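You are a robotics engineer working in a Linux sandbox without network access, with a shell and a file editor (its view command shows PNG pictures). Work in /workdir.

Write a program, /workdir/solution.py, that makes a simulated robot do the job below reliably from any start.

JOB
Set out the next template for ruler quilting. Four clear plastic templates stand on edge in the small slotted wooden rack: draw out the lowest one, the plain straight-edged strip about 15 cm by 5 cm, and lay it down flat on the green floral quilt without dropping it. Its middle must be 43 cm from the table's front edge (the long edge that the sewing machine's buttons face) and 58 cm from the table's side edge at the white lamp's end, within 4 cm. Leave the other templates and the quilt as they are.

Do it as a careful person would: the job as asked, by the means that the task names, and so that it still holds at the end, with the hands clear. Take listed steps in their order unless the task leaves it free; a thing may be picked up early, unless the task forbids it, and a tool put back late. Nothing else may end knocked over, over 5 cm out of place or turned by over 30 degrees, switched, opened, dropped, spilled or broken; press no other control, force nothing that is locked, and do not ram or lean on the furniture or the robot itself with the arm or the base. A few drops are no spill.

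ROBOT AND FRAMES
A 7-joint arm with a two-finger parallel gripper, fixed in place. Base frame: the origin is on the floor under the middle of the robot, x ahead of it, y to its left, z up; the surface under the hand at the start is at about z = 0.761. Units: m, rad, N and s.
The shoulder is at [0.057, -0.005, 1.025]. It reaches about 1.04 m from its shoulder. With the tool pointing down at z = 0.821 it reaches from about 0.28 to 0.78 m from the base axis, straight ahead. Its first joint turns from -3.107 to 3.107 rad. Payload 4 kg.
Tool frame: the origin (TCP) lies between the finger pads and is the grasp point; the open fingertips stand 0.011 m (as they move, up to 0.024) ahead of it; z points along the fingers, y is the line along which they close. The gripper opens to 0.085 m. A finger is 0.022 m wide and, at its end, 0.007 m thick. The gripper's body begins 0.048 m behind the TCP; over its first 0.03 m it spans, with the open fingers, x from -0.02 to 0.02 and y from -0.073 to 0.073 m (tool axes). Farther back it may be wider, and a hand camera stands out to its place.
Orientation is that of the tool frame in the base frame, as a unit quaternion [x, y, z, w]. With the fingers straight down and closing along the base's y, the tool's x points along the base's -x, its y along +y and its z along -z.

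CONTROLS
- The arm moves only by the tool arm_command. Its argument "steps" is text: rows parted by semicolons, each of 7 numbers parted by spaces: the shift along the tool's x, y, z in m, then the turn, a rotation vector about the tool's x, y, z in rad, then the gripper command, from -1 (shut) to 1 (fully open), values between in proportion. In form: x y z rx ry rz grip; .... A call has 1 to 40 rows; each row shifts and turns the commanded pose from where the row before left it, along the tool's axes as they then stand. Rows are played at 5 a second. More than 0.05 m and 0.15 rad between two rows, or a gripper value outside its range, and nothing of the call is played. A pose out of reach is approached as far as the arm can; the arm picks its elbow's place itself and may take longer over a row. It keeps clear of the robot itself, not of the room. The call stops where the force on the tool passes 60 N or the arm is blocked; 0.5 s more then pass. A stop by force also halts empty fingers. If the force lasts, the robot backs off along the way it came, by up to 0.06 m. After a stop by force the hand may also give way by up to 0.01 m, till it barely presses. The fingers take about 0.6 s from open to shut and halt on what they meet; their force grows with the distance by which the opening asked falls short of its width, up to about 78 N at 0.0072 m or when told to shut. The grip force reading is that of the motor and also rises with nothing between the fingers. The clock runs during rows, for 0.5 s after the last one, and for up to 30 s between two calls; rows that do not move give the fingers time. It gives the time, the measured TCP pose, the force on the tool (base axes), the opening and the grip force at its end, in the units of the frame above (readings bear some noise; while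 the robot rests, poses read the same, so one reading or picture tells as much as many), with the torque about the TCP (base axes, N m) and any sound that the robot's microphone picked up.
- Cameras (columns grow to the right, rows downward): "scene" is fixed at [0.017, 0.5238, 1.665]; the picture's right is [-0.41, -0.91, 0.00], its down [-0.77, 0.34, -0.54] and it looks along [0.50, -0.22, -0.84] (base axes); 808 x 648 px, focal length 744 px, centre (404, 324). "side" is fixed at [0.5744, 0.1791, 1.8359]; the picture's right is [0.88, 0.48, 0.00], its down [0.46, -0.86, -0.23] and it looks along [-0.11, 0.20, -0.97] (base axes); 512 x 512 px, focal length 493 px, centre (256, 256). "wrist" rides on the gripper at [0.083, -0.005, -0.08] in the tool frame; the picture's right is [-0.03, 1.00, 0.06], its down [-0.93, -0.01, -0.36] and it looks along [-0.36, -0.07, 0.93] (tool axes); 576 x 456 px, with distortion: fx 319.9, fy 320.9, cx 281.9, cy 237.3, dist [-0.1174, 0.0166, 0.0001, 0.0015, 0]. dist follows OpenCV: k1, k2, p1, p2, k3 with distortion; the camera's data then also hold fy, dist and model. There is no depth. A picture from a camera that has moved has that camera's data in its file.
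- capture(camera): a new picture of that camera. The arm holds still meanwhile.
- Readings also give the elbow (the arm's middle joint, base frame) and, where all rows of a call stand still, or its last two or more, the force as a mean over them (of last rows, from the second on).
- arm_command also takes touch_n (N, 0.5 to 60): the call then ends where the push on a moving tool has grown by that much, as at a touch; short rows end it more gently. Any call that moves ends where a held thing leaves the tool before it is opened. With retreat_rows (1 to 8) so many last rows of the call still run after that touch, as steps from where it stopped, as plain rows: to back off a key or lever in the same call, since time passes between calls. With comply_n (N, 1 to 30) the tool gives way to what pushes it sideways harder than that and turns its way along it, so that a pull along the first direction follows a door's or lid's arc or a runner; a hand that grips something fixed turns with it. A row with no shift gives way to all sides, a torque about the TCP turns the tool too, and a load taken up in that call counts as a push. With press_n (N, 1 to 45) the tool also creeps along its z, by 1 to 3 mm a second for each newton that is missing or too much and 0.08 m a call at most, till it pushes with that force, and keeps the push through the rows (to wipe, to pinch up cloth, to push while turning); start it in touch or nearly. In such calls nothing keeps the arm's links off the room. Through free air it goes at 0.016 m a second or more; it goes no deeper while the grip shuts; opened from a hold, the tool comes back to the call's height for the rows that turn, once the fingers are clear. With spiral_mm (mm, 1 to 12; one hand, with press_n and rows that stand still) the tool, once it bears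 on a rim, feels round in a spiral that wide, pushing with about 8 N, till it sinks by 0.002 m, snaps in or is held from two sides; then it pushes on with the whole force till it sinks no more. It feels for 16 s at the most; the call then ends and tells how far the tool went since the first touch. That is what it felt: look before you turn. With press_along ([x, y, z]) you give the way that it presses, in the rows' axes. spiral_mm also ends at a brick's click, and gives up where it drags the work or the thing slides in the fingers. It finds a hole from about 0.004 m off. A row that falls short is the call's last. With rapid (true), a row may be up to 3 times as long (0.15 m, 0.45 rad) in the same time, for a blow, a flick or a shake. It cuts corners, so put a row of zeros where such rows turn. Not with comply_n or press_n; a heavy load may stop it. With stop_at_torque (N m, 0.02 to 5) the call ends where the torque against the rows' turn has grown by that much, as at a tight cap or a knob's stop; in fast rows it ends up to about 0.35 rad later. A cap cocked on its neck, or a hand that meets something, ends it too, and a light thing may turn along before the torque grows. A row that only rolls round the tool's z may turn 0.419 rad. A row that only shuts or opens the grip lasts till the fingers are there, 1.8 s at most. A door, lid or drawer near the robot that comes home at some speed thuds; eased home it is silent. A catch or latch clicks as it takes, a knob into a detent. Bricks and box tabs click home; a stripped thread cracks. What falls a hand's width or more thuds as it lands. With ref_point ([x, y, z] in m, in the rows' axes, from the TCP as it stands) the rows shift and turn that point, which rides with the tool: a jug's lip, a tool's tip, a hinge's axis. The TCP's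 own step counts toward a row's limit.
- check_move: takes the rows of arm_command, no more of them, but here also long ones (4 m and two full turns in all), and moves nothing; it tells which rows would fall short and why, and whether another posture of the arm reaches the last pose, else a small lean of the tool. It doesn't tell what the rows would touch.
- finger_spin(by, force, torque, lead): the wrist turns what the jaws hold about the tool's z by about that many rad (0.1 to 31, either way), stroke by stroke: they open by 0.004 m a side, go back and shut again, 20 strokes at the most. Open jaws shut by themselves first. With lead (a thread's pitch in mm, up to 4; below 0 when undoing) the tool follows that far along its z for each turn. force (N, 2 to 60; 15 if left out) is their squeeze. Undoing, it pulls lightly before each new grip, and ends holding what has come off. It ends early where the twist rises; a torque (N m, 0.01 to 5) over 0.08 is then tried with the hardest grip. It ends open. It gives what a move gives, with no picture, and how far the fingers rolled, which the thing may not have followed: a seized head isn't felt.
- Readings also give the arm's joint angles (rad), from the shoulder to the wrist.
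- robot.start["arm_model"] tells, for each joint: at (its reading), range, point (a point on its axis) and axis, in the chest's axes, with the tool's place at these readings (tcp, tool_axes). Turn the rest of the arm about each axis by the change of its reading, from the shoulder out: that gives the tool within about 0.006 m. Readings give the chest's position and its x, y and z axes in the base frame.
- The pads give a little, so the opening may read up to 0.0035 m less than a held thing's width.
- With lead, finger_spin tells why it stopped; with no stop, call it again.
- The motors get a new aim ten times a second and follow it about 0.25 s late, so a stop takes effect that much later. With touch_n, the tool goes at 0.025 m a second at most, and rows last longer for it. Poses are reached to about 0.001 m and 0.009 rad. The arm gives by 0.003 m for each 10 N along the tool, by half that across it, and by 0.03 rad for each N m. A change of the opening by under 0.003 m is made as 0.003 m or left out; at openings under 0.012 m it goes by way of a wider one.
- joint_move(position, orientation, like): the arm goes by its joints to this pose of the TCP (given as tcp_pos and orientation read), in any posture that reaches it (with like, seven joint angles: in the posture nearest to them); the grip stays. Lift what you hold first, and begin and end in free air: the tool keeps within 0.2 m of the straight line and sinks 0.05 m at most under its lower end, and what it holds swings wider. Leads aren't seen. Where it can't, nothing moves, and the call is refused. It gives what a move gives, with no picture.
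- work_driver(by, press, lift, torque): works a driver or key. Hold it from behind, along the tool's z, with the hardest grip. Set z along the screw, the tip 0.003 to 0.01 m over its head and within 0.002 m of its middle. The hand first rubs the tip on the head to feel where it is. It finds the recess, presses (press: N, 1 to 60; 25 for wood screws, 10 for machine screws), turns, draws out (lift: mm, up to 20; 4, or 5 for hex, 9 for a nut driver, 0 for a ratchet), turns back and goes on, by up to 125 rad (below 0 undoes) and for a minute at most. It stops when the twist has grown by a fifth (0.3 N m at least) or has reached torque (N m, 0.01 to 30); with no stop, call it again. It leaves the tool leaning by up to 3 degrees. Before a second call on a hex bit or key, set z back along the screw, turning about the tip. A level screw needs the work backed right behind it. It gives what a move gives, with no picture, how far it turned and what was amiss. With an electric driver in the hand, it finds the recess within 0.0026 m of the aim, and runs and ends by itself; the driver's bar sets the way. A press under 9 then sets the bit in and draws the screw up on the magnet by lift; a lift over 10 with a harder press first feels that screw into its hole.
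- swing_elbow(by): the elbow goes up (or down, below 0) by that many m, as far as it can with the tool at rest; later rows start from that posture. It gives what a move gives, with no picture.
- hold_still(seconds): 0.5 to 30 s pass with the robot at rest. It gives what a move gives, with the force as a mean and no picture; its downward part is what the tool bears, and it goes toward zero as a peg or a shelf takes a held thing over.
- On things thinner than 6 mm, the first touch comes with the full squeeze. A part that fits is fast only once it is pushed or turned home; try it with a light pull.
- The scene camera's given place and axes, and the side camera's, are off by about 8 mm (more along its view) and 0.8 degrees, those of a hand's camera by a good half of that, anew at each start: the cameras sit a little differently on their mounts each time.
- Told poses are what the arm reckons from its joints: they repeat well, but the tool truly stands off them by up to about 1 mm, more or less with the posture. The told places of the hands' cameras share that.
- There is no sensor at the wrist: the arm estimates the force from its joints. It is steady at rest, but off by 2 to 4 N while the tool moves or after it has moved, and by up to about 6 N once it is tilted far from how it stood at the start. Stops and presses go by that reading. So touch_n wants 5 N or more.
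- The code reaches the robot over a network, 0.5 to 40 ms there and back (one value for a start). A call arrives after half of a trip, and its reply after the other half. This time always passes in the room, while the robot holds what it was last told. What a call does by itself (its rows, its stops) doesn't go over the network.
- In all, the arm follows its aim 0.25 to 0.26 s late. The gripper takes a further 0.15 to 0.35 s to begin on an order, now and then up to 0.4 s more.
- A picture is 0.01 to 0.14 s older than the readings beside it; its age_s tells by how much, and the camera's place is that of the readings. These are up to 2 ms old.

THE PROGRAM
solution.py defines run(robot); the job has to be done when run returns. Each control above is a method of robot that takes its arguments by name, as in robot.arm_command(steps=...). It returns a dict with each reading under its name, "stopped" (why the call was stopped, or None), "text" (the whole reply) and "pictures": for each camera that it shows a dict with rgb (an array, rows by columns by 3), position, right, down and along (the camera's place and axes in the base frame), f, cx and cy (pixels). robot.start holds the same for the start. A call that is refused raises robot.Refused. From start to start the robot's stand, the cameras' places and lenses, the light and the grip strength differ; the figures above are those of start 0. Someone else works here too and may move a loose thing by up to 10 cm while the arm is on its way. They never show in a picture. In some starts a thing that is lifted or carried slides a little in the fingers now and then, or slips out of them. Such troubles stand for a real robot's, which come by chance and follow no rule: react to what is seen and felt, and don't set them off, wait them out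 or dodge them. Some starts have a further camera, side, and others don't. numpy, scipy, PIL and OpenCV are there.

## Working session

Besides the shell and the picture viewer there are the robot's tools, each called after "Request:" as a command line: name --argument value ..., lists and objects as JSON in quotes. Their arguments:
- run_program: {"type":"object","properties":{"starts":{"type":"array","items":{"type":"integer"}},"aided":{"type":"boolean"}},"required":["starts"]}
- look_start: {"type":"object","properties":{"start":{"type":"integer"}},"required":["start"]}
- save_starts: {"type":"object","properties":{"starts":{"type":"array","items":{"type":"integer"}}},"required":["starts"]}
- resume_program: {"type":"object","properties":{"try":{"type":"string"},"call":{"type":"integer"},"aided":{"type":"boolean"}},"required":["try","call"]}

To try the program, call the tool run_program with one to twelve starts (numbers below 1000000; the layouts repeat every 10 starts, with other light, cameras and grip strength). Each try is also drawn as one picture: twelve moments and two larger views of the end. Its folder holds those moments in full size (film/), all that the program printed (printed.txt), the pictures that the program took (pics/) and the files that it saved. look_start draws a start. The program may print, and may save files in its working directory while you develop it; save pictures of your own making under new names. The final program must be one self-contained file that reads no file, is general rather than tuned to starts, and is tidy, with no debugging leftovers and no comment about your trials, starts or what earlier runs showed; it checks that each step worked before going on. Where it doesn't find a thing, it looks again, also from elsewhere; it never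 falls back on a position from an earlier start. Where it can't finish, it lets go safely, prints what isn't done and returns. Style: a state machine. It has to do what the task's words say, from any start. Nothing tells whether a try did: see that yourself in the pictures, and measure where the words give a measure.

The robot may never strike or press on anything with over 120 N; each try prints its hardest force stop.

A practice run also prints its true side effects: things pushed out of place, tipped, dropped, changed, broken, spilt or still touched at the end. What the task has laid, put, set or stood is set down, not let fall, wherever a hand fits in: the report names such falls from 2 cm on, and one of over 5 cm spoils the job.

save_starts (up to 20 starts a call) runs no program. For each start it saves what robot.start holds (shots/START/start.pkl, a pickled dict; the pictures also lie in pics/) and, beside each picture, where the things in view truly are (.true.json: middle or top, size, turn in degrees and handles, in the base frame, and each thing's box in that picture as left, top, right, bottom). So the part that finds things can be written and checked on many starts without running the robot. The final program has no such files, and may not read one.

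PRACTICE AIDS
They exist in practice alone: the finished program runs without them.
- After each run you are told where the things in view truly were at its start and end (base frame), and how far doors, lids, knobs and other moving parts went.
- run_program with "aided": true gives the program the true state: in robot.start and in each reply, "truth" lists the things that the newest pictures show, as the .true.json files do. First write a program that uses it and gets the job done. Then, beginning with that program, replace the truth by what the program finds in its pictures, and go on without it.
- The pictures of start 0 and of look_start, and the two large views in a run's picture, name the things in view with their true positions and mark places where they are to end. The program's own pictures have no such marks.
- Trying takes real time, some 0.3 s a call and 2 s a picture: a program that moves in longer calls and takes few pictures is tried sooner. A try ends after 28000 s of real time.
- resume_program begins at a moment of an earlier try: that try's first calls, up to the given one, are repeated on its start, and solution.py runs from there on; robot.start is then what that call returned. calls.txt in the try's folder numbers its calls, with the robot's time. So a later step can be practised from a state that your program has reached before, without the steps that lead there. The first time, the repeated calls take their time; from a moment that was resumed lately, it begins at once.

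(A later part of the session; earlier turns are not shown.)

Request:
run_program --starts '[200,311,422,533,644,755,866,977,120488,345679,670003,998871]'

```text
start 200: the program ran to its end; ended at 93 s after 69 calls; force stops 0; side effects: none; picture: runs/015_start200/film.png
truly, at the start (base frame, m): straight template middle [0.292, 0.483, 0.794], turned -174.0 degrees; floral quilt middle [0.926, 0.461, 0.763], its own corners [[0.637, 0.182, 0.764], [1.205, 0.173, 0.764], [1.215, 0.74, 0.764], [0.647, 0.75, 0.764]], 100% lying open; marker cap middle [0.54, 0.158, 0.765], turned 14.0 degrees; fabric marker middle [0.526, 0.212, 0.766], turned 14.0 degrees; square ruler middle [0.349, 0.21, 0.762], turned 21.0 degrees
truly, at the end (base frame, m): straight template middle [0.768, 0.274, 0.768], turned 155.0 degrees; floral quilt middle [0.926, 0.461, 0.763], its own corners [[0.637, 0.182, 0.764], [1.205, 0.173, 0.764], [1.215, 0.74, 0.764], [0.647, 0.75, 0.764]], 100% lying open; marker cap middle [0.54, 0.158, 0.765], turned 14.0 degrees; fabric marker middle [0.526, 0.212, 0.766], turned 14.0 degrees; tension dial middle [0.98, 0.43, 0.949], turned to 0.0 degrees (shut -40.0, open 40.0); square ruler middle [0.349, 0.21, 0.762], turned 21.0 degrees; start-stop button middle [0.974, 0.436, 0.881], slid to -0.0 (shut 0.0, open 0.003); seam creaser middle [0.437, 0.446, 0.763], turned 117.0 degrees; presser foot lever middle [0.916, 0.514, 0.881], turned to -0.0 degrees (shut 0.0, open 50.0); thread take-up middle [1.004, 0.433, 0.942], slid to -0.0 (shut -0.002, open 0.036); needle bar middle [0.967, 0.474, 0.824], slid to -0.0 (shut -0.001, open 0.033); ruler foot middle [0.966, 0.488, 0.819], slid to -0.0 (shut 0.0, open 0.011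); curl template middle [0.97, 0.49, 0.768], turned 130.0 degrees
truly, parts that move: tension dial turns from -40 (shut) to 40 (open) degrees: 0 at the start, 0 to 0 on the way, 0 at the end; start-stop button slides from 0 (shut) to 3 (open) mm: -0 at the start, -0 to -0 on the way, -0 at the end; presser foot lever turns from 0 (shut) to 50 (open) degrees: -0 at the start, -0 to -0 on the way, -0 at the end; thread take-up slides from -2 (shut) to 36 (open) mm: -0 at the start, -0 to -0 on the way, -0 at the end; needle bar slides from -1 (shut) to 33 (open) mm: -0 at the start, -0 to -0 on the way, -0 at the end; ruler foot slides from 0 (shut) to 11 (open) mm: -0 at the start, -0 to -0 on the way, -0 at the end
Done: the template lies flat on the quilt, 42.1 cm from the front edge and 58.5 cm from the side edge.

start 311: the program ran to its end; ended at 94 s after 69 calls; force stops 0; side effects: none; picture: runs/015_start311/film.png
truly, at the start (base frame, m): straight template middle [0.409, 0.343, 0.799], turned 174.0 degrees; floral quilt middle [1.024, 0.19, 0.768], its own corners [[0.683, -0.023, 0.769], [1.237, -0.15, 0.769], [1.364, 0.403, 0.769], [0.811, 0.53, 0.769]], 100% lying open; square ruler middle [0.428, 0.003, 0.767], turned -39.0 degrees; fabric marker middle [0.581, 0.029, 0.771], turned 2.0 degrees; arc template middle [0.413, 0.382, 0.811], turned -6.0 degrees; marker cap middle [0.583, -0.027, 0.77], turned 2.0 degrees; wave template middle [0.417, 0.422, 0.818], turned -6.0 degrees; template rack middle [0.415, 0.402, 0.779], turned -6.0 degrees; seam creaser middle [0.635, 0.296, 0.768], turned 41.0 degrees; circle template middle [0.421, 0.462, 0.829], turned -6.0 degrees
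truly, at the end (base frame, m): straight template middle [0.828, 0.046, 0.773], turned 138.0 degrees; floral quilt middle [1.024, 0.19, 0.768], its own corners [[0.683, -0.023, 0.769], [1.237, -0.15, 0.769], [1.364, 0.403, 0.769], [0.811, 0.53, 0.769]], 100% lying open; fabric marker middle [0.581, 0.029, 0.771], turned 2.0 degrees; marker cap middle [0.583, -0.027, 0.77], turned 2.0 degrees; seam creaser middle [0.635, 0.296, 0.768], turned 41.0 degrees; square ruler middle [0.428, 0.003, 0.767], turned -39.0 degrees; tension dial middle [1.07, 0.148, 0.954], turned to 0.0 degrees (shut -40.0, open 40.0); start-stop button middle [1.066, 0.156, 0.886], slid to -0.0 (shut 0.0, open 0.003); presser foot lever middle [1.025, 0.243, 0.886], turned to -0.0 degrees (shut 0.0, open 50.0); needle bar middle [1.067, 0.194, 0.829], slid to -0.0 (shut -0.001, open 0.033); ruler foot middle [1.068, 0.208, 0.824], slid to -0.0 (shut 0.0, open 0.011); curl template middle [1.073, 0.209, 0.773], turned 118.0 degrees
truly, parts that move: tension dial turns from -40 (shut) to 40 (open) degrees: 0 at the start, 0 to 0 on the way, 0 at the end; start-stop button slides from 0 (shut) to 3 (open) mm: -0 at the start, -0 to -0 on the way, -0 at the end; presser foot lever turns from 0 (shut) to 50 (open) degrees: -0 at the start, -0 to -0 on the way, -0 at the end; needle bar slides from -1 (shut) to 33 (open) mm: -0 at the start, -0 to -0 on the way, -0 at the end; ruler foot slides from 0 (shut) to 11 (open) mm: -0 at the start, -0 to -0 on the way, -0 at the end
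Done: the template lies flat on the quilt, 42.7 cm from the front edge and 58.6 cm from the side edge.

start 422: the program ran to its end; ended at 91 s after 69 calls; force stops 0; side effects: none; picture: runs/015_start422/film.png
truly, at the start (base frame, m): straight template middle [0.376, 0.357, 0.797], turned 178.0 degrees; floral quilt middle [1.001, 0.246, 0.766], its own corners [[0.675, 0.011, 0.767], [1.236, -0.08, 0.767], [1.326, 0.481, 0.767], [0.765, 0.571, 0.767]], 100% lying open; arc template middle [0.378, 0.397, 0.809], turned -2.0 degrees; wave template middle [0.379, 0.437, 0.816], turned -2.0 degrees; template rack middle [0.379, 0.417, 0.777], turned -2.0 degrees; circle template middle [0.381, 0.477, 0.827], turned -2.0 degrees; square ruler middle [0.417, 0.029, 0.765], turned 59.0 degrees; seam creaser middle [0.601, 0.265, 0.766], turned 91.0 degrees; fabric marker middle [0.569, 0.055, 0.769], turned 6.0 degrees; marker cap middle [0.575, 0.0, 0.768], turned 6.0 degrees
truly, at the end (base frame, m): straight template middle [0.814, 0.089, 0.771], turned 141.0 degrees; floral quilt middle [1.001, 0.246, 0.766], its own corners [[0.675, 0.011, 0.767], [1.236, -0.08, 0.767], [1.326, 0.481, 0.767], [0.765, 0.571, 0.767]], 100% lying open; fabric marker middle [0.569, 0.055, 0.769], turned 6.0 degrees; marker cap middle [0.575, 0.0, 0.768], turned 6.0 degrees; seam creaser middle [0.601, 0.265, 0.766], turned 91.0 degrees; square ruler middle [0.417, 0.029, 0.765], turned 59.0 degrees; tension dial middle [1.049, 0.207, 0.952], turned to 0.0 degrees (shut -40.0, open 40.0); start-stop button middle [1.045, 0.214, 0.884], slid to -0.0 (shut 0.0, open 0.003); presser foot lever middle [0.998, 0.299, 0.884], turned to -0.0 degrees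 (shut 0.0, open 50.0); thread take-up middle [1.073, 0.206, 0.945], slid to -0.0 (shut -0.002, open 0.036); needle bar middle [1.043, 0.252, 0.827], slid to -0.0 (shut -0.001, open 0.033); ruler foot middle [1.044, 0.266, 0.822], slid to -0.0 (shut 0.0, open 0.011); curl template middle [1.048, 0.268, 0.771], turned 122.0 degrees
truly, parts that move: tension dial turns from -40 (shut) to 40 (open) degrees: 0 at the start, 0 to 0 on the way, 0 at the end; start-stop button slides from 0 (shut) to 3 (open) mm: -0 at the start, -0 to -0 on the way, -0 at the end; presser foot lever turns from 0 (shut) to 50 (open) degrees: -0 at the start, -0 to -0 on the way, -0 at the end; thread take-up slides from -2 (shut) to 36 (open) mm: -0 at the start, -0 to -0 on the way, -0 at the end; needle bar slides from -1 (shut) to 33 (open) mm: -0 at the start, -0 to -0 on the way, -0 at the end; ruler foot slides from 0 (shut) to 11 (open) mm: -0 at the start, -0 to -0 on the way, -0 at the end; daylight lamp button slides from 0 (shut) to 3 (open) mm: -0 at the start, -0 to -0 on the way, -0 at the end
Done: the template lies flat on the quilt, 41.5 cm from the front edge and 59.7 cm from the side edge.

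start 533: the program ran to its end; ended at 90 s after 69 calls; force stops 0; side effects: none; picture: runs/015_start533/film.png
truly, at the start (base frame, m): straight template middle [0.347, 0.44, 0.794], turned -177.0 degrees; floral quilt middle [0.979, 0.389, 0.764], its own corners [[0.677, 0.124, 0.765], [1.244, 0.087, 0.765], [1.28, 0.654, 0.765], [0.713, 0.691, 0.765]], 100% lying open; square ruler middle [0.404, 0.14, 0.763], turned 3.0 degrees; fabric marker middle [0.567, 0.159, 0.766], turned 11.0 degrees; marker cap middle [0.579, 0.104, 0.766], turned 11.0 degrees; arc template middle [0.344, 0.48, 0.807], turned 3.0 degrees; seam creaser middle [0.567, 0.396, 0.764], turned 27.0 degrees; wave template middle [0.342, 0.52, 0.813], turned 3.0 degrees; template rack middle [0.343, 0.5, 0.774], turned 3.0 degrees; circle template middle [0.34, 0.56, 0.824], turned 3.0 degrees
truly, at the end (base frame, m): straight template middle [0.808, 0.213, 0.768], turned 150.0 degrees; floral quilt middle [0.979, 0.389, 0.764], its own corners [[0.677, 0.124, 0.765], [1.244, 0.087, 0.765], [1.28, 0.654, 0.765], [0.713, 0.691, 0.765]], 100% lying open; fabric marker middle [0.567, 0.159, 0.766], turned 11.0 degrees; marker cap middle [0.579, 0.104, 0.766], turned 11.0 degrees; seam creaser middle [0.567, 0.396, 0.764], turned 27.0 degrees; tension dial middle [1.031, 0.355, 0.949], turned to 0.0 degrees (shut -40.0, open 40.0); start-stop button middle [1.025, 0.362, 0.881], slid to -0.0 (shut 0.0, open 0.003); square ruler middle [0.404, 0.14, 0.763], turned 3.0 degrees; presser foot lever middle [0.971, 0.442, 0.882], turned to -0.0 degrees (shut 0.0, open 50.0); thread take-up middle [1.055, 0.357, 0.942], slid to -0.0 (shut -0.002, open 0.036);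 needle bar middle [1.02, 0.399, 0.825], slid to -0.0 (shut -0.001, open 0.033); ruler foot middle [1.02, 0.414, 0.82], slid to -0.0 (shut 0.0, open 0.011); curl template middle [1.024, 0.415, 0.768], turned 127.0 degrees
truly, parts that move: tension dial turns from -40 (shut) to 40 (open) degrees: 0 at the start, 0 to 0 on the way, 0 at the end; start-stop button slides from 0 (shut) to 3 (open) mm: -0 at the start, -0 to -0 on the way, -0 at the end; presser foot lever turns from 0 (shut) to 50 (open) degrees: -0 at the start, -0 to -0 on the way, -0 at the end; thread take-up slides from -2 (shut) to 36 (open) mm: -0 at the start, -0 to -0 on the way, -0 at the end; ruler foot slides from 0 (shut) to 11 (open) mm: -0 at the start, -0 to -0 on the way, -0 at the end; needle bar slides from -1 (shut) to 33 (open) mm: -0 at the start, -0 to -0 on the way, -0 at the end; daylight lamp button slides from 0 (shut) to 3 (open) mm: -0 at the start, -0 to -0 on the way, -0 at the end
Done: the template lies flat on the quilt, 42.6 cm from the front edge and 58.0 cm from the side edge.

start 644: the program ran to its end; ended at 89 s after 69 calls; force stops 0; side effects: none; picture: runs/015_start644/film.png
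truly, at the start (base frame, m): straight template middle [0.341, 0.384, 0.785], turned -179.0 degrees; floral quilt middle [0.97, 0.307, 0.755], its own corners [[0.658, 0.054, 0.756], [1.223, -0.005, 0.756], [1.282, 0.56, 0.756], [0.717, 0.619, 0.756]], 100% lying open; fabric marker middle [0.549, 0.093, 0.757], turned 9.0 degrees; seam creaser middle [0.499, 0.322, 0.755], turned -97.0 degrees; square ruler middle [0.351, 0.02, 0.754], turned 3.0 degrees; marker cap middle [0.559, 0.039, 0.757], turned 9.0 degrees; arc template middle [0.34, 0.424, 0.798], turned 1.0 degrees; wave template middle [0.34, 0.464, 0.804], turned 1.0 degrees; template rack middle [0.34, 0.444, 0.765], turned 1.0 degrees; circle template middle [0.339, 0.504, 0.815], turned 1.0 degrees
truly, at the end (base frame, m): straight template middle [0.793, 0.137, 0.759], turned 146.0 degrees; floral quilt middle [0.97, 0.307, 0.755], its own corners [[0.658, 0.054, 0.756], [1.223, -0.005, 0.756], [1.282, 0.56, 0.756], [0.717, 0.619, 0.756]], 100% lying open; fabric marker middle [0.549, 0.093, 0.757], turned 9.0 degrees; marker cap middle [0.559, 0.039, 0.757], turned 9.0 degrees; seam creaser middle [0.499, 0.322, 0.755], turned -97.0 degrees; tension dial middle [1.021, 0.27, 0.94], turned to 0.0 degrees (shut -40.0, open 40.0); start-stop button middle [1.016, 0.278, 0.872], slid to -0.0 (shut 0.0, open 0.003); presser foot lever middle [0.965, 0.36, 0.872], turned to -0.0 degrees (shut 0.0, open 50.0); needle bar middle [1.012, 0.316, 0.816], slid to -0.0 (shut -0.001, open 0.033); ruler foot middle [1.012, 0.33, 0.811], slid to -0.0 (shut 0.0, open 0.011); square ruler middle [0.351, 0.02, 0.754], turned 3.0 degrees; curl template middle [1.016, 0.331, 0.759], turned 125.0 degrees
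truly, parts that move: tension dial turns from -40 (shut) to 40 (open) degrees: 0 at the start, 0 to 0 on the way, 0 at the end; start-stop button slides from 0 (shut) to 3 (open) mm: -0 at the start, -0 to -0 on the way, -0 at the end; presser foot lever turns from 0 (shut) to 50 (open) degrees: -0 at the start, -0 to -0 on the way, -0 at the end; needle bar slides from -1 (shut) to 33 (open) mm: -0 at the start, -0 to -0 on the way, -0 at the end; ruler foot slides from 0 (shut) to 11 (open) mm: -0 at the start, -0 to -0 on the way, -0 at the end; daylight lamp button slides from 0 (shut) to 3 (open) mm: -0 at the start, -0 to -0 on the way, -0 at the end
Done: the template lies flat on the quilt, 42.6 cm from the front edge and 57.6 cm from the side edge.

start 755: the program ran to its end; ended at 92 s after 69 calls; force stops 0; side effects: none; picture: runs/015_start755/film.png
truly, at the start (base frame, m): straight template middle [0.373, 0.319, 0.788], turned 173.0 degrees; floral quilt middle [0.986, 0.16, 0.758], its own corners [[0.643, -0.049, 0.759], [1.196, -0.182, 0.759], [1.329, 0.37, 0.759], [0.777, 0.503, 0.759]], 100% lying open; arc template middle [0.377, 0.359, 0.801], turned -7.0 degrees; wave template middle [0.382, 0.399, 0.807], turned -7.0 degrees; circle template middle [0.386, 0.439, 0.818], turned -7.0 degrees; template rack middle [0.379, 0.379, 0.768], turned -7.0 degrees; seam creaser middle [0.585, 0.285, 0.758], turned 87.0 degrees; square ruler middle [0.37, 0.025, 0.757], turned 29.0 degrees; fabric marker middle [0.541, 0.004, 0.76], turned 1.0 degrees
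truly, at the end (base frame, m): straight template middle [0.786, 0.016, 0.762], turned 136.0 degrees; floral quilt middle [0.986, 0.16, 0.758], its own corners [[0.643, -0.049, 0.759], [1.196, -0.182, 0.759], [1.329, 0.37, 0.759], [0.777, 0.503, 0.759]], 100% lying open; fabric marker middle [0.541, 0.004, 0.76], turned 1.0 degrees; marker cap middle [0.543, -0.052, 0.76], turned 1.0 degrees; tension dial middle [1.032, 0.117, 0.943], turned to 0.0 degrees (shut -40.0, open 40.0); start-stop button middle [1.028, 0.125, 0.875], slid to -0.0 (shut 0.0, open 0.003); presser foot lever middle [0.988, 0.213, 0.875], turned to -0.0 degrees (shut 0.0, open 50.0); seam creaser middle [0.585, 0.285, 0.758], turned 87.0 degrees; thread take-up middle [1.056, 0.115, 0.936], slid to -0.0 (shut -0.002, open 0.036); needle bar middle [1.029, 0.163, 0.819], slid to -0.0 (shut -0.001, open 0.033); square ruler middle [0.37, 0.025, 0.757], turned 29.0 degrees; ruler foot middle [1.031, 0.178, 0.814], slid to -0.0 (shut 0.0, open 0.011); curl template middle [1.035, 0.178, 0.762], turned 117.0 degrees; needle button middle [1.122, 0.111, 0.955], slid to -0.0 (shut 0.0, open 0.003)
truly, parts that move: tension dial turns from -40 (shut) to 40 (open) degrees: 0 at the start, 0 to 0 on the way, 0 at the end; start-stop button slides from 0 (shut) to 3 (open) mm: -0 at the start, -0 to -0 on the way, -0 at the end; presser foot lever turns from 0 (shut) to 50 (open) degrees: -0 at the start, -0 to -0 on the way, -0 at the end; thread take-up slides from -2 (shut) to 36 (open) mm: -0 at the start, -0 to -0 on the way, -0 at the end; needle bar slides from -1 (shut) to 33 (open) mm: -0 at the start, -0 to -0 on the way, -0 at the end; ruler foot slides from 0 (shut) to 11 (open) mm: -0 at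 the start, -0 to -0 on the way, -0 at the end; needle button slides from 0 (shut) to 3 (open) mm: -0 at the start, -0 to -0 on the way, -0 at the end; daylight lamp button slides from 0 (shut) to 3 (open) mm: -0 at the start, -0 to -0 on the way, -0 at the end
Done: the template lies flat on the quilt, 42.6 cm from the front edge and 57.8 cm from the side edge.

start 866: the program ran to its end; ended at 92 s after 69 calls; force stops 0; side effects: none; picture: runs/015_start866/film.png
truly, at the start (base frame, m): straight template middle [0.334, 0.455, 0.783], turned -174.0 degrees; floral quilt middle [0.967, 0.431, 0.753], its own corners [[0.677, 0.153, 0.754], [1.245, 0.141, 0.754], [1.257, 0.709, 0.754], [0.689, 0.721, 0.754]], 100% lying open; square ruler middle [0.408, 0.19, 0.752], turned 8.0 degrees; fabric marker middle [0.566, 0.183, 0.755], turned 14.0 degrees; arc template middle [0.33, 0.495, 0.796], turned 6.0 degrees; seam creaser middle [0.537, 0.389, 0.753], turned 92.0 degrees; marker cap middle [0.58, 0.129, 0.755], turned 14.0 degrees; wave template middle [0.326, 0.535, 0.802], turned 6.0 degrees; template rack middle [0.328, 0.515, 0.763], turned 6.0 degrees; circle template middle [0.321, 0.575, 0.813], turned 6.0 degrees
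truly, at the end (base frame, m): straight template middle [0.803, 0.248, 0.757], turned 152.0 degrees; floral quilt middle [0.967, 0.431, 0.753], its own corners [[0.677, 0.153, 0.754], [1.245, 0.141, 0.754], [1.257, 0.709, 0.754], [0.689, 0.721, 0.754]], 100% lying open; fabric marker middle [0.566, 0.183, 0.755], turned 14.0 degrees; marker cap middle [0.58, 0.129, 0.755], turned 14.0 degrees; seam creaser middle [0.537, 0.389, 0.753], turned 92.0 degrees; tension dial middle [1.021, 0.399, 0.938], turned to 0.0 degrees (shut -40.0, open 40.0); start-stop button middle [1.015, 0.406, 0.87], slid to -0.0 (shut 0.0, open 0.003); presser foot lever middle [0.958, 0.483, 0.871], turned to -0.0 degrees (shut 0.0, open 50.0); square ruler middle [0.408, 0.19, 0.752], turned 8.0 degrees; thread take-up middle [1.045, 0.402, 0.931], slid to -0.0 (shut -0.002, open 0.036); needle bar middle [1.008, 0.443, 0.814], slid to -0.0 (shut -0.001, open 0.033); ruler foot middle [1.007, 0.457, 0.809], slid to -0.0 (shut 0.0, open 0.011); curl template middle [1.011, 0.459, 0.757], turned 130.0 degrees
truly, parts that move: tension dial turns from -40 (shut) to 40 (open) degrees: 0 at the start, 0 to 0 on the way, 0 at the end; start-stop button slides from 0 (shut) to 3 (open) mm: -0 at the start, -0 to -0 on the way, -0 at the end; presser foot lever turns from 0 (shut) to 50 (open) degrees: -0 at the start, -0 to -0 on the way, -0 at the end; needle bar slides from -1 (shut) to 33 (open) mm: -0 at the start, -0 to -0 on the way, -0 at the end; ruler foot slides from 0 (shut) to 11 (open) mm: -0 at the start, -0 to -0 on the way, -0 at the end; thread take-up slides from -2 (shut) to 36 (open) mm: -0 at the start, -0 to -0 on the way, -0 at the end; daylight lamp button slides from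 0 (shut) to 3 (open) mm: -0 at the start, -0 to -0 on the way, -0 at the end
Done: the template lies flat on the quilt, 42.6 cm from the front edge and 58.0 cm from the side edge.

start 977: the program ran to its end; ended at 93 s after 69 calls; force stops 0; side effects: none; picture: runs/015_start977/film.png
truly, at the start (base frame, m): straight template middle [0.36, 0.344, 0.802], turned 175.0 degrees; floral quilt middle [0.978, 0.2, 0.771], its own corners [[0.641, -0.018, 0.772], [1.196, -0.137, 0.772], [1.315, 0.418, 0.772], [0.76, 0.537, 0.772]], 100% lying open; arc template middle [0.364, 0.383, 0.814], turned -5.0 degrees; wave template middle [0.367, 0.423, 0.821], turned -5.0 degrees; circle template middle [0.371, 0.463, 0.832], turned -5.0 degrees; template rack middle [0.366, 0.403, 0.782], turned -5.0 degrees; seam creaser middle [0.51, 0.336, 0.771], turned 99.0 degrees; square ruler middle [0.389, 0.028, 0.77], turned 50.0 degrees; fabric marker middle [0.537, 0.032, 0.774], turned 3.0 degrees
truly, at the end (base frame, m): straight template middle [0.784, 0.054, 0.776], turned 139.0 degrees; floral quilt middle [0.978, 0.2, 0.771], its own corners [[0.641, -0.018, 0.772], [1.196, -0.137, 0.772], [1.315, 0.418, 0.772], [0.76, 0.537, 0.772]], 100% lying open; fabric marker middle [0.537, 0.032, 0.774], turned 3.0 degrees; marker cap middle [0.541, -0.023, 0.773], turned 3.0 degrees; square ruler middle [0.389, 0.028, 0.77], turned 50.0 degrees; tension dial middle [1.025, 0.158, 0.957], turned to 0.0 degrees (shut -40.0, open 40.0); start-stop button middle [1.02, 0.166, 0.889], slid to -0.0 (shut 0.0, open 0.003); presser foot lever middle [0.979, 0.253, 0.889], turned to -0.0 degrees (shut 0.0, open 50.0); needle bar middle [1.021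, 0.204, 0.832], slid to -0.0 (shut -0.001, open 0.033); ruler foot middle [1.022, 0.219, 0.828], slid to -0.0 (shut 0.0, open 0.011); seam creaser middle [0.51, 0.336, 0.771], turned 99.0 degrees; curl template middle [1.026, 0.22, 0.776], turned 119.0 degrees
truly, parts that move: tension dial turns from -40 (shut) to 40 (open) degrees: 0 at the start, 0 to 0 on the way, 0 at the end; presser foot lever turns from 0 (shut) to 50 (open) degrees: -0 at the start, -0 to -0 on the way, -0 at the end; needle bar slides from -1 (shut) to 33 (open) mm: -0 at the start, -0 to -0 on the way, -0 at the end; ruler foot slides from 0 (shut) to 11 (open) mm: -0 at the start, -0 to -0 on the way, -0 at the end; start-stop button slides from 0 (shut) to 3 (open) mm: -0 at the start, -0 to -0 on the way, -0 at the end; daylight lamp button slides from 0 (shut) to 3 (open) mm: -0 at the start, -0 to -0 on the way, -0 at the end
Done: the template lies flat on the quilt, 42.8 cm from the front edge and 58.0 cm from the side edge.

start 120488: the program ran to its end; ended at 94 s after 71 calls; force stops 0; side effects: none; picture: runs/015_start120488/film.png
truly, at the start (base frame, m): straight template middle [0.34, 0.378, 0.795], turned -180.0 degrees; floral quilt middle [0.968, 0.291, 0.764], its own corners [[0.652, 0.043, 0.765], [1.216, -0.025, 0.765], [1.284, 0.538, 0.765], [0.72, 0.607, 0.765]], 100% lying open; seam creaser middle [0.533, 0.31, 0.764], turned 123.0 degrees; arc template middle [0.34, 0.418, 0.807], turned 0.0 degrees; wave template middle [0.34, 0.458, 0.814], turned 0.0 degrees; circle template middle [0.34, 0.498, 0.825], turned 0.0 degrees; template rack middle [0.34, 0.438, 0.775], turned 0.0 degrees; fabric marker middle [0.544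, 0.084, 0.767], turned 8.0 degrees; square ruler middle [0.408, 0.062, 0.763], turned 32.0 degrees; marker cap middle [0.553, 0.029, 0.766], turned 8.0 degrees
truly, at the end (base frame, m): straight template middle [0.789, 0.124, 0.769], turned 144.0 degrees; floral quilt middle [0.968, 0.291, 0.764], its own corners [[0.652, 0.043, 0.765], [1.216, -0.025, 0.765], [1.284, 0.538, 0.765], [0.72, 0.607, 0.765]], 100% lying open; fabric marker middle [0.544, 0.084, 0.767], turned 8.0 degrees; marker cap middle [0.553, 0.029, 0.766], turned 8.0 degrees; seam creaser middle [0.533, 0.31, 0.764], turned 123.0 degrees; square ruler middle [0.408, 0.062, 0.763], turned 32.0 degrees; tension dial middle [1.018, 0.253, 0.95], turned to 0.0 degrees (shut -40.0, open 40.0); start-stop button middle [1.013, 0.261, 0.882], slid to -0.0 (shut 0.0, open 0.003); presser foot lever middle [0.964, 0.344, 0.882], turned to -0.0 degrees (shut 0.0, open 50.0); needle bar middle [1.01, 0.299, 0.825], slid to -0.0 (shut -0.001, open 0.033); ruler foot middle [1.01, 0.313, 0.82], slid to -0.0 (shut 0.0, open 0.011); curl template middle [1.015, 0.315, 0.769], turned 124.0 degrees
truly, parts that move: tension dial turns from -40 (shut) to 40 (open) degrees: 0 at the start, 0 to 0 on the way, 0 at the end; start-stop button slides from 0 (shut) to 3 (open) mm: -0 at the start, -0 to -0 on the way, -0 at the end; presser foot lever turns from 0 (shut) to 50 (open) degrees: -0 at the start, -0 to -0 on the way, -0 at the end; needle bar slides from -1 (shut) to 33 (open) mm: -0 at the start, -0 to -0 on the way, -0 at the end; ruler foot slides from 0 (shut) to 11 (open) mm: -0 at the start, -0 to -0 on the way, -0 at the end
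Done: the template lies flat on the quilt, 42.6 cm from the front edge and 57.6 cm from the side edge.

start 345679: the program ran to its end; ended at 93 s after 69 calls; force stops 0; side effects: none; picture: runs/015_start345679/film.png
truly, at the start (base frame, m): straight template middle [0.407, 0.317, 0.785], turned 177.0 degrees; floral quilt middle [1.03, 0.2, 0.755], its own corners [[0.702, -0.032, 0.756], [1.262, -0.128, 0.756], [1.358, 0.432, 0.756], [0.798, 0.528, 0.756]], 100% lying open; arc template middle [0.409, 0.357, 0.798], turned -3.0 degrees; wave template middle [0.411, 0.397, 0.804], turned -3.0 degrees; circle template middle [0.413, 0.437, 0.815], turned -3.0 degrees; template rack middle [0.41, 0.377, 0.765], turned -3.0 degrees; seam creaser middle [0.609, 0.214, 0.755], turned -101.0 degrees; square ruler middle [0.415, 0.031, 0.754], turned -15.0 degrees; fabric marker middle [0.597, 0.014, 0.757], turned 5.0 degrees; marker cap middle [0.603, -0.041, 0.757], turned 5.0 degrees
truly, at the end (base frame, m): straight template middle [0.841, 0.044, 0.759], turned 138.0 degrees; floral quilt middle [1.03, 0.2, 0.755], its own corners [[0.702, -0.032, 0.756], [1.262, -0.128, 0.756], [1.358, 0.432, 0.756], [0.798, 0.528, 0.756]], 100% lying open; fabric marker middle [0.597, 0.014, 0.757], turned 5.0 degrees; marker cap middle [0.603, -0.041, 0.757], turned 5.0 degrees; seam creaser middle [0.609, 0.214, 0.755], turned -101.0 degrees; tension dial middle [1.078, 0.16, 0.94], turned to 0.0 degrees (shut -40.0, open 40.0); start-stop button middle [1.074, 0.168, 0.872], slid to -0.0 (shut 0.0, open 0.003); presser foot lever middle [1.028, 0.253, 0.872], turned to -0.0 degrees (shut 0.0, open 50.0); needle bar middle [1.073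, 0.206, 0.816], slid to -0.0 (shut -0.001, open 0.033); square ruler middle [0.415, 0.031, 0.754], turned -15.0 degrees; ruler foot middle [1.073, 0.22, 0.811], slid to -0.0 (shut 0.0, open 0.011); curl template middle [1.078, 0.221, 0.759], turned 121.0 degrees
truly, parts that move: tension dial turns from -40 (shut) to 40 (open) degrees: 0 at the start, 0 to 0 on the way, 0 at the end; start-stop button slides from 0 (shut) to 3 (open) mm: -0 at the start, -0 to -0 on the way, -0 at the end; presser foot lever turns from 0 (shut) to 50 (open) degrees: -0 at the start, -0 to -0 on the way, -0 at the end; needle bar slides from -1 (shut) to 33 (open) mm: -0 at the start, -0 to -0 on the way, -0 at the end; ruler foot slides from 0 (shut) to 11 (open) mm: -0 at the start, -0 to -0 on the way, -0 at the end; daylight lamp button slides from 0 (shut) to 3 (open) mm: -0 at the start, -0 to -0 on the way, -0 at the end
Done: the template lies flat on the quilt, 42.8 cm from the front edge and 57.6 cm from the side edge.

start 670003: the program ran to its end; ended at 92 s after 69 calls; force stops 0; side effects: none; picture: runs/015_start670003/film.png
truly, at the start (base frame, m): straight template middle [0.347, 0.44, 0.794], turned -177.0 degrees; floral quilt middle [0.979, 0.389, 0.764], its own corners [[0.677, 0.124, 0.765], [1.244, 0.087, 0.765], [1.28, 0.654, 0.765], [0.714, 0.69, 0.765]], 100% lying open; arc template middle [0.345, 0.48, 0.807], turned 3.0 degrees; wave template middle [0.342, 0.52, 0.813], turned 3.0 degrees; circle template middle [0.34, 0.56, 0.824], turned 3.0 degrees; template rack middle [0.343, 0.5, 0.774], turned 3.0 degrees; square ruler middle [0.404, 0.14, 0.763], turned 3.0 degrees; seam creaser middle [0.567, 0.396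, 0.764], turned 27.0 degrees
truly, at the end (base frame, m): straight template middle [0.81, 0.217, 0.768], turned 150.0 degrees; floral quilt middle [0.979, 0.389, 0.764], its own corners [[0.677, 0.124, 0.765], [1.244, 0.087, 0.765], [1.28, 0.654, 0.765], [0.714, 0.69, 0.765]], 100% lying open; fabric marker middle [0.567, 0.158, 0.766], turned 11.0 degrees; marker cap middle [0.579, 0.104, 0.766], turned 11.0 degrees; seam creaser middle [0.567, 0.396, 0.764], turned 27.0 degrees; tension dial middle [1.031, 0.354, 0.949], turned to 0.0 degrees (shut -40.0, open 40.0); start-stop button middle [1.026, 0.361, 0.881], slid to -0.0 (shut 0.0, open 0.003); square ruler middle [0.404, 0.14, 0.763], turned 3.0 degrees; presser foot lever middle [0.972, 0.441, 0.882], turned to -0.0 degrees (shut 0.0, open 50.0); thread take-up middle [1.055, 0.356, 0.942], slid to -0.0 (shut -0.002, open 0.036); needle bar middle [1.02, 0.399, 0.825], slid to -0.0 (shut -0.001, open 0.033); ruler foot middle [1.02, 0.413, 0.82], slid to -0.0 (shut 0.0, open 0.011); curl template middle [1.024, 0.415, 0.768], turned 127.0 degrees; needle button middle [1.121, 0.364, 0.961], slid to -0.0 (shut 0.0, open 0.003)
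truly, parts that move: tension dial turns from -40 (shut) to 40 (open) degrees: 0 at the start, 0 to 0 on the way, 0 at the end; start-stop button slides from 0 (shut) to 3 (open) mm: -0 at the start, -0 to -0 on the way, -0 at the end; presser foot lever turns from 0 (shut) to 50 (open) degrees: -0 at the start, -0 to -0 on the way, -0 at the end; thread take-up slides from -2 (shut) to 36 (open) mm: -0 at the start, -0 to -0 on the way, -0 at the end; needle bar slides from -1 (shut) to 33 (open) mm: -0 at the start, -0 to -0 on the way, -0 at the end; ruler foot slides from 0 (shut) to 11 (open) mm: -0 at the start, -0 to -0 on the way, -0 at the end; needle button slides from 0 (shut) to 3 (open) mm: -0 at the start, -0 to -0 on the way, -0 at the end; daylight lamp button slides from 0 (shut) to 3 (open) mm: -0 at the start, -0 to -0 on the way, -0 at the end
Done: the template lies flat on the quilt, 43.2 cm from the front edge and 58.2 cm from the side edge.

start 998871: the program ran to its end; ended at 92 s after 69 calls; force stops 0; side effects: none; picture: runs/015_start998871/film.png
truly, at the start (base frame, m): straight template middle [0.409, 0.343, 0.799], turned 174.0 degrees; floral quilt middle [1.024, 0.19, 0.768], its own corners [[0.683, -0.023, 0.769], [1.237, -0.15, 0.769], [1.364, 0.403, 0.769], [0.811, 0.53, 0.769]], 100% lying open; square ruler middle [0.428, 0.003, 0.767], turned -39.0 degrees; fabric marker middle [0.581, 0.029, 0.771], turned 2.0 degrees; marker cap middle [0.583, -0.027, 0.77], turned 2.0 degrees; arc template middle [0.413, 0.382, 0.811], turned -6.0 degrees; wave template middle [0.417, 0.422, 0.818], turned -6.0 degrees
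truly, at the end (base frame, m): straight template middle [0.826, 0.045, 0.773], turned 138.0 degrees; floral quilt middle [1.024, 0.19, 0.768], its own corners [[0.683, -0.023, 0.769], [1.237, -0.15, 0.769], [1.364, 0.403, 0.769], [0.811, 0.53, 0.769]], 100% lying open; fabric marker middle [0.581, 0.029, 0.771], turned 2.0 degrees; marker cap middle [0.583, -0.027, 0.77], turned 2.0 degrees; seam creaser middle [0.635, 0.296, 0.768], turned 41.0 degrees; tension dial middle [1.07, 0.148, 0.954], turned to 0.0 degrees (shut -40.0, open 40.0); start-stop button middle [1.066, 0.156, 0.886], slid to -0.0 (shut 0.0, open 0.003); square ruler middle [0.428, 0.003, 0.767], turned -39.0 degrees; presser foot lever middle [1.025, 0.243, 0.886], turned to -0.0 degrees (shut 0.0, open 50.0); thread take-up middle [1.094, 0.146, 0.947], slid to -0.0 (shut -0.002, open 0.036); needle bar middle [1.067, 0.194, 0.829], slid to -0.0 (shut -0.001, open 0.033); ruler foot middle [1.068, 0.208, 0.824], slid to -0.0 (shut 0.0, open 0.011); curl template middle [1.073, 0.209, 0.773], turned 118.0 degrees; needle button middle [1.16, 0.143, 0.966], slid to -0.0 (shut 0.0, open 0.003)
truly, parts that move: start-stop button slides from 0 (shut) to 3 (open) mm: -0 at the start, -0 to -0 on the way, -0 at the end; tension dial turns from -40 (shut) to 40 (open) degrees: 0 at the start, 0 to 0 on the way, 0 at the end; presser foot lever turns from 0 (shut) to 50 (open) degrees: -0 at the start, -0 to -0 on the way, -0 at the end; thread take-up slides from -2 (shut) to 36 (open) mm: -0 at the start, -0 to -0 on the way, -0 at the end; needle bar slides from -1 (shut) to 33 (open) mm: -0 at the start, -0 to -0 on the way, -0 at the end; ruler foot slides from 0 (shut) to 11 (open) mm: -0 at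 the start, -0 to -0 on the way, -0 at the end; needle button slides from 0 (shut) to 3 (open) mm: -0 at the start, -0 to -0 on the way, -0 at the end; daylight lamp button slides from 0 (shut) to 3 (open) mm: -0 at the start, -0 to -0 on the way, -0 at the end
Done: the template lies flat on the quilt, 42.8 cm from the front edge and 57.8 cm from the side edge.
```

```bash
cd /workdir && python - <<'EOF'
import numpy as np
G=[(0.766,0.282),(0.830,0.047),(0.817,0.091),(0.811,0.218),(0.795,0.142),(0.791,0.020),(0.807,0.252),(0.787,0.055),(0.791,0.129),(0.845,0.047)]
E={200:(.768,.274),311:(.828,.046),422:(.814,.089),533:(.808,.213),644:(.793,.137),755:(.786,.016),866:(.803,.248),977:(.784,.054),120488:(.789,.124),345679:(.841,.044),670003:(.81,.217),998871:(.826,.045)}
print({k:round(1000*float(np.hypot(*(np.array(v)-G[k%10]))),1) for k,v in E.items()})
EOF
md5sum solution.py runs/015_start200/solution.py
```

```text
{200: 8.2, 311: 2.2, 422: 3.6, 533: 5.8, 644: 5.4, 755: 6.4, 866: 5.7, 977: 3.2, 120488: 5.4, 345679: 5.0, 670003: 1.4, 998871: 4.5}
b4e208a3f854529e386dd2f99b91e0c1  solution.py
b4e208a3f854529e386dd2f99b91e0c1  runs/015_start200/solution.py
```

View /workdir/runs/015_start422/film.png

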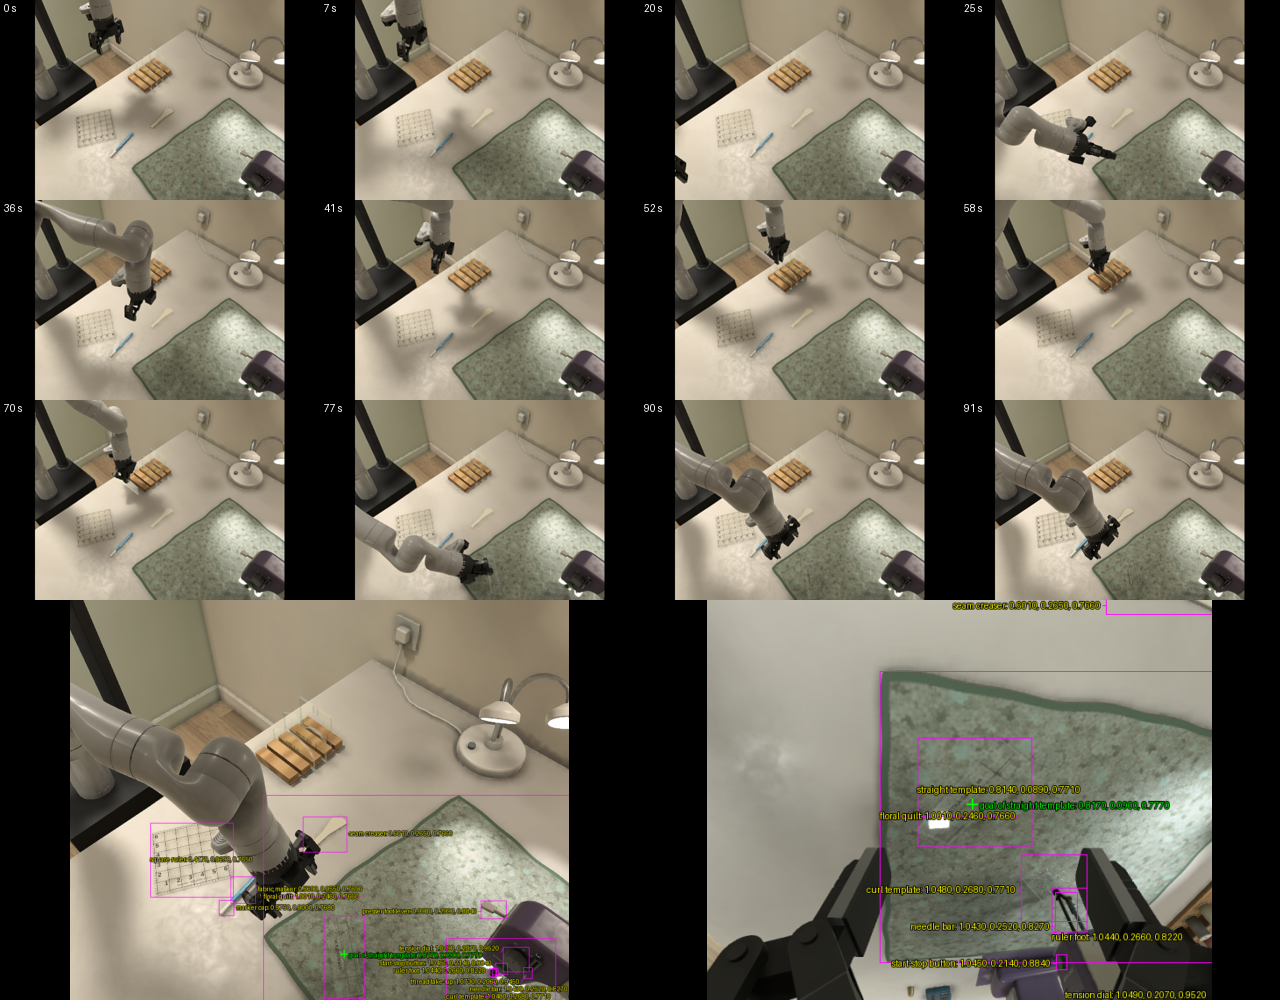

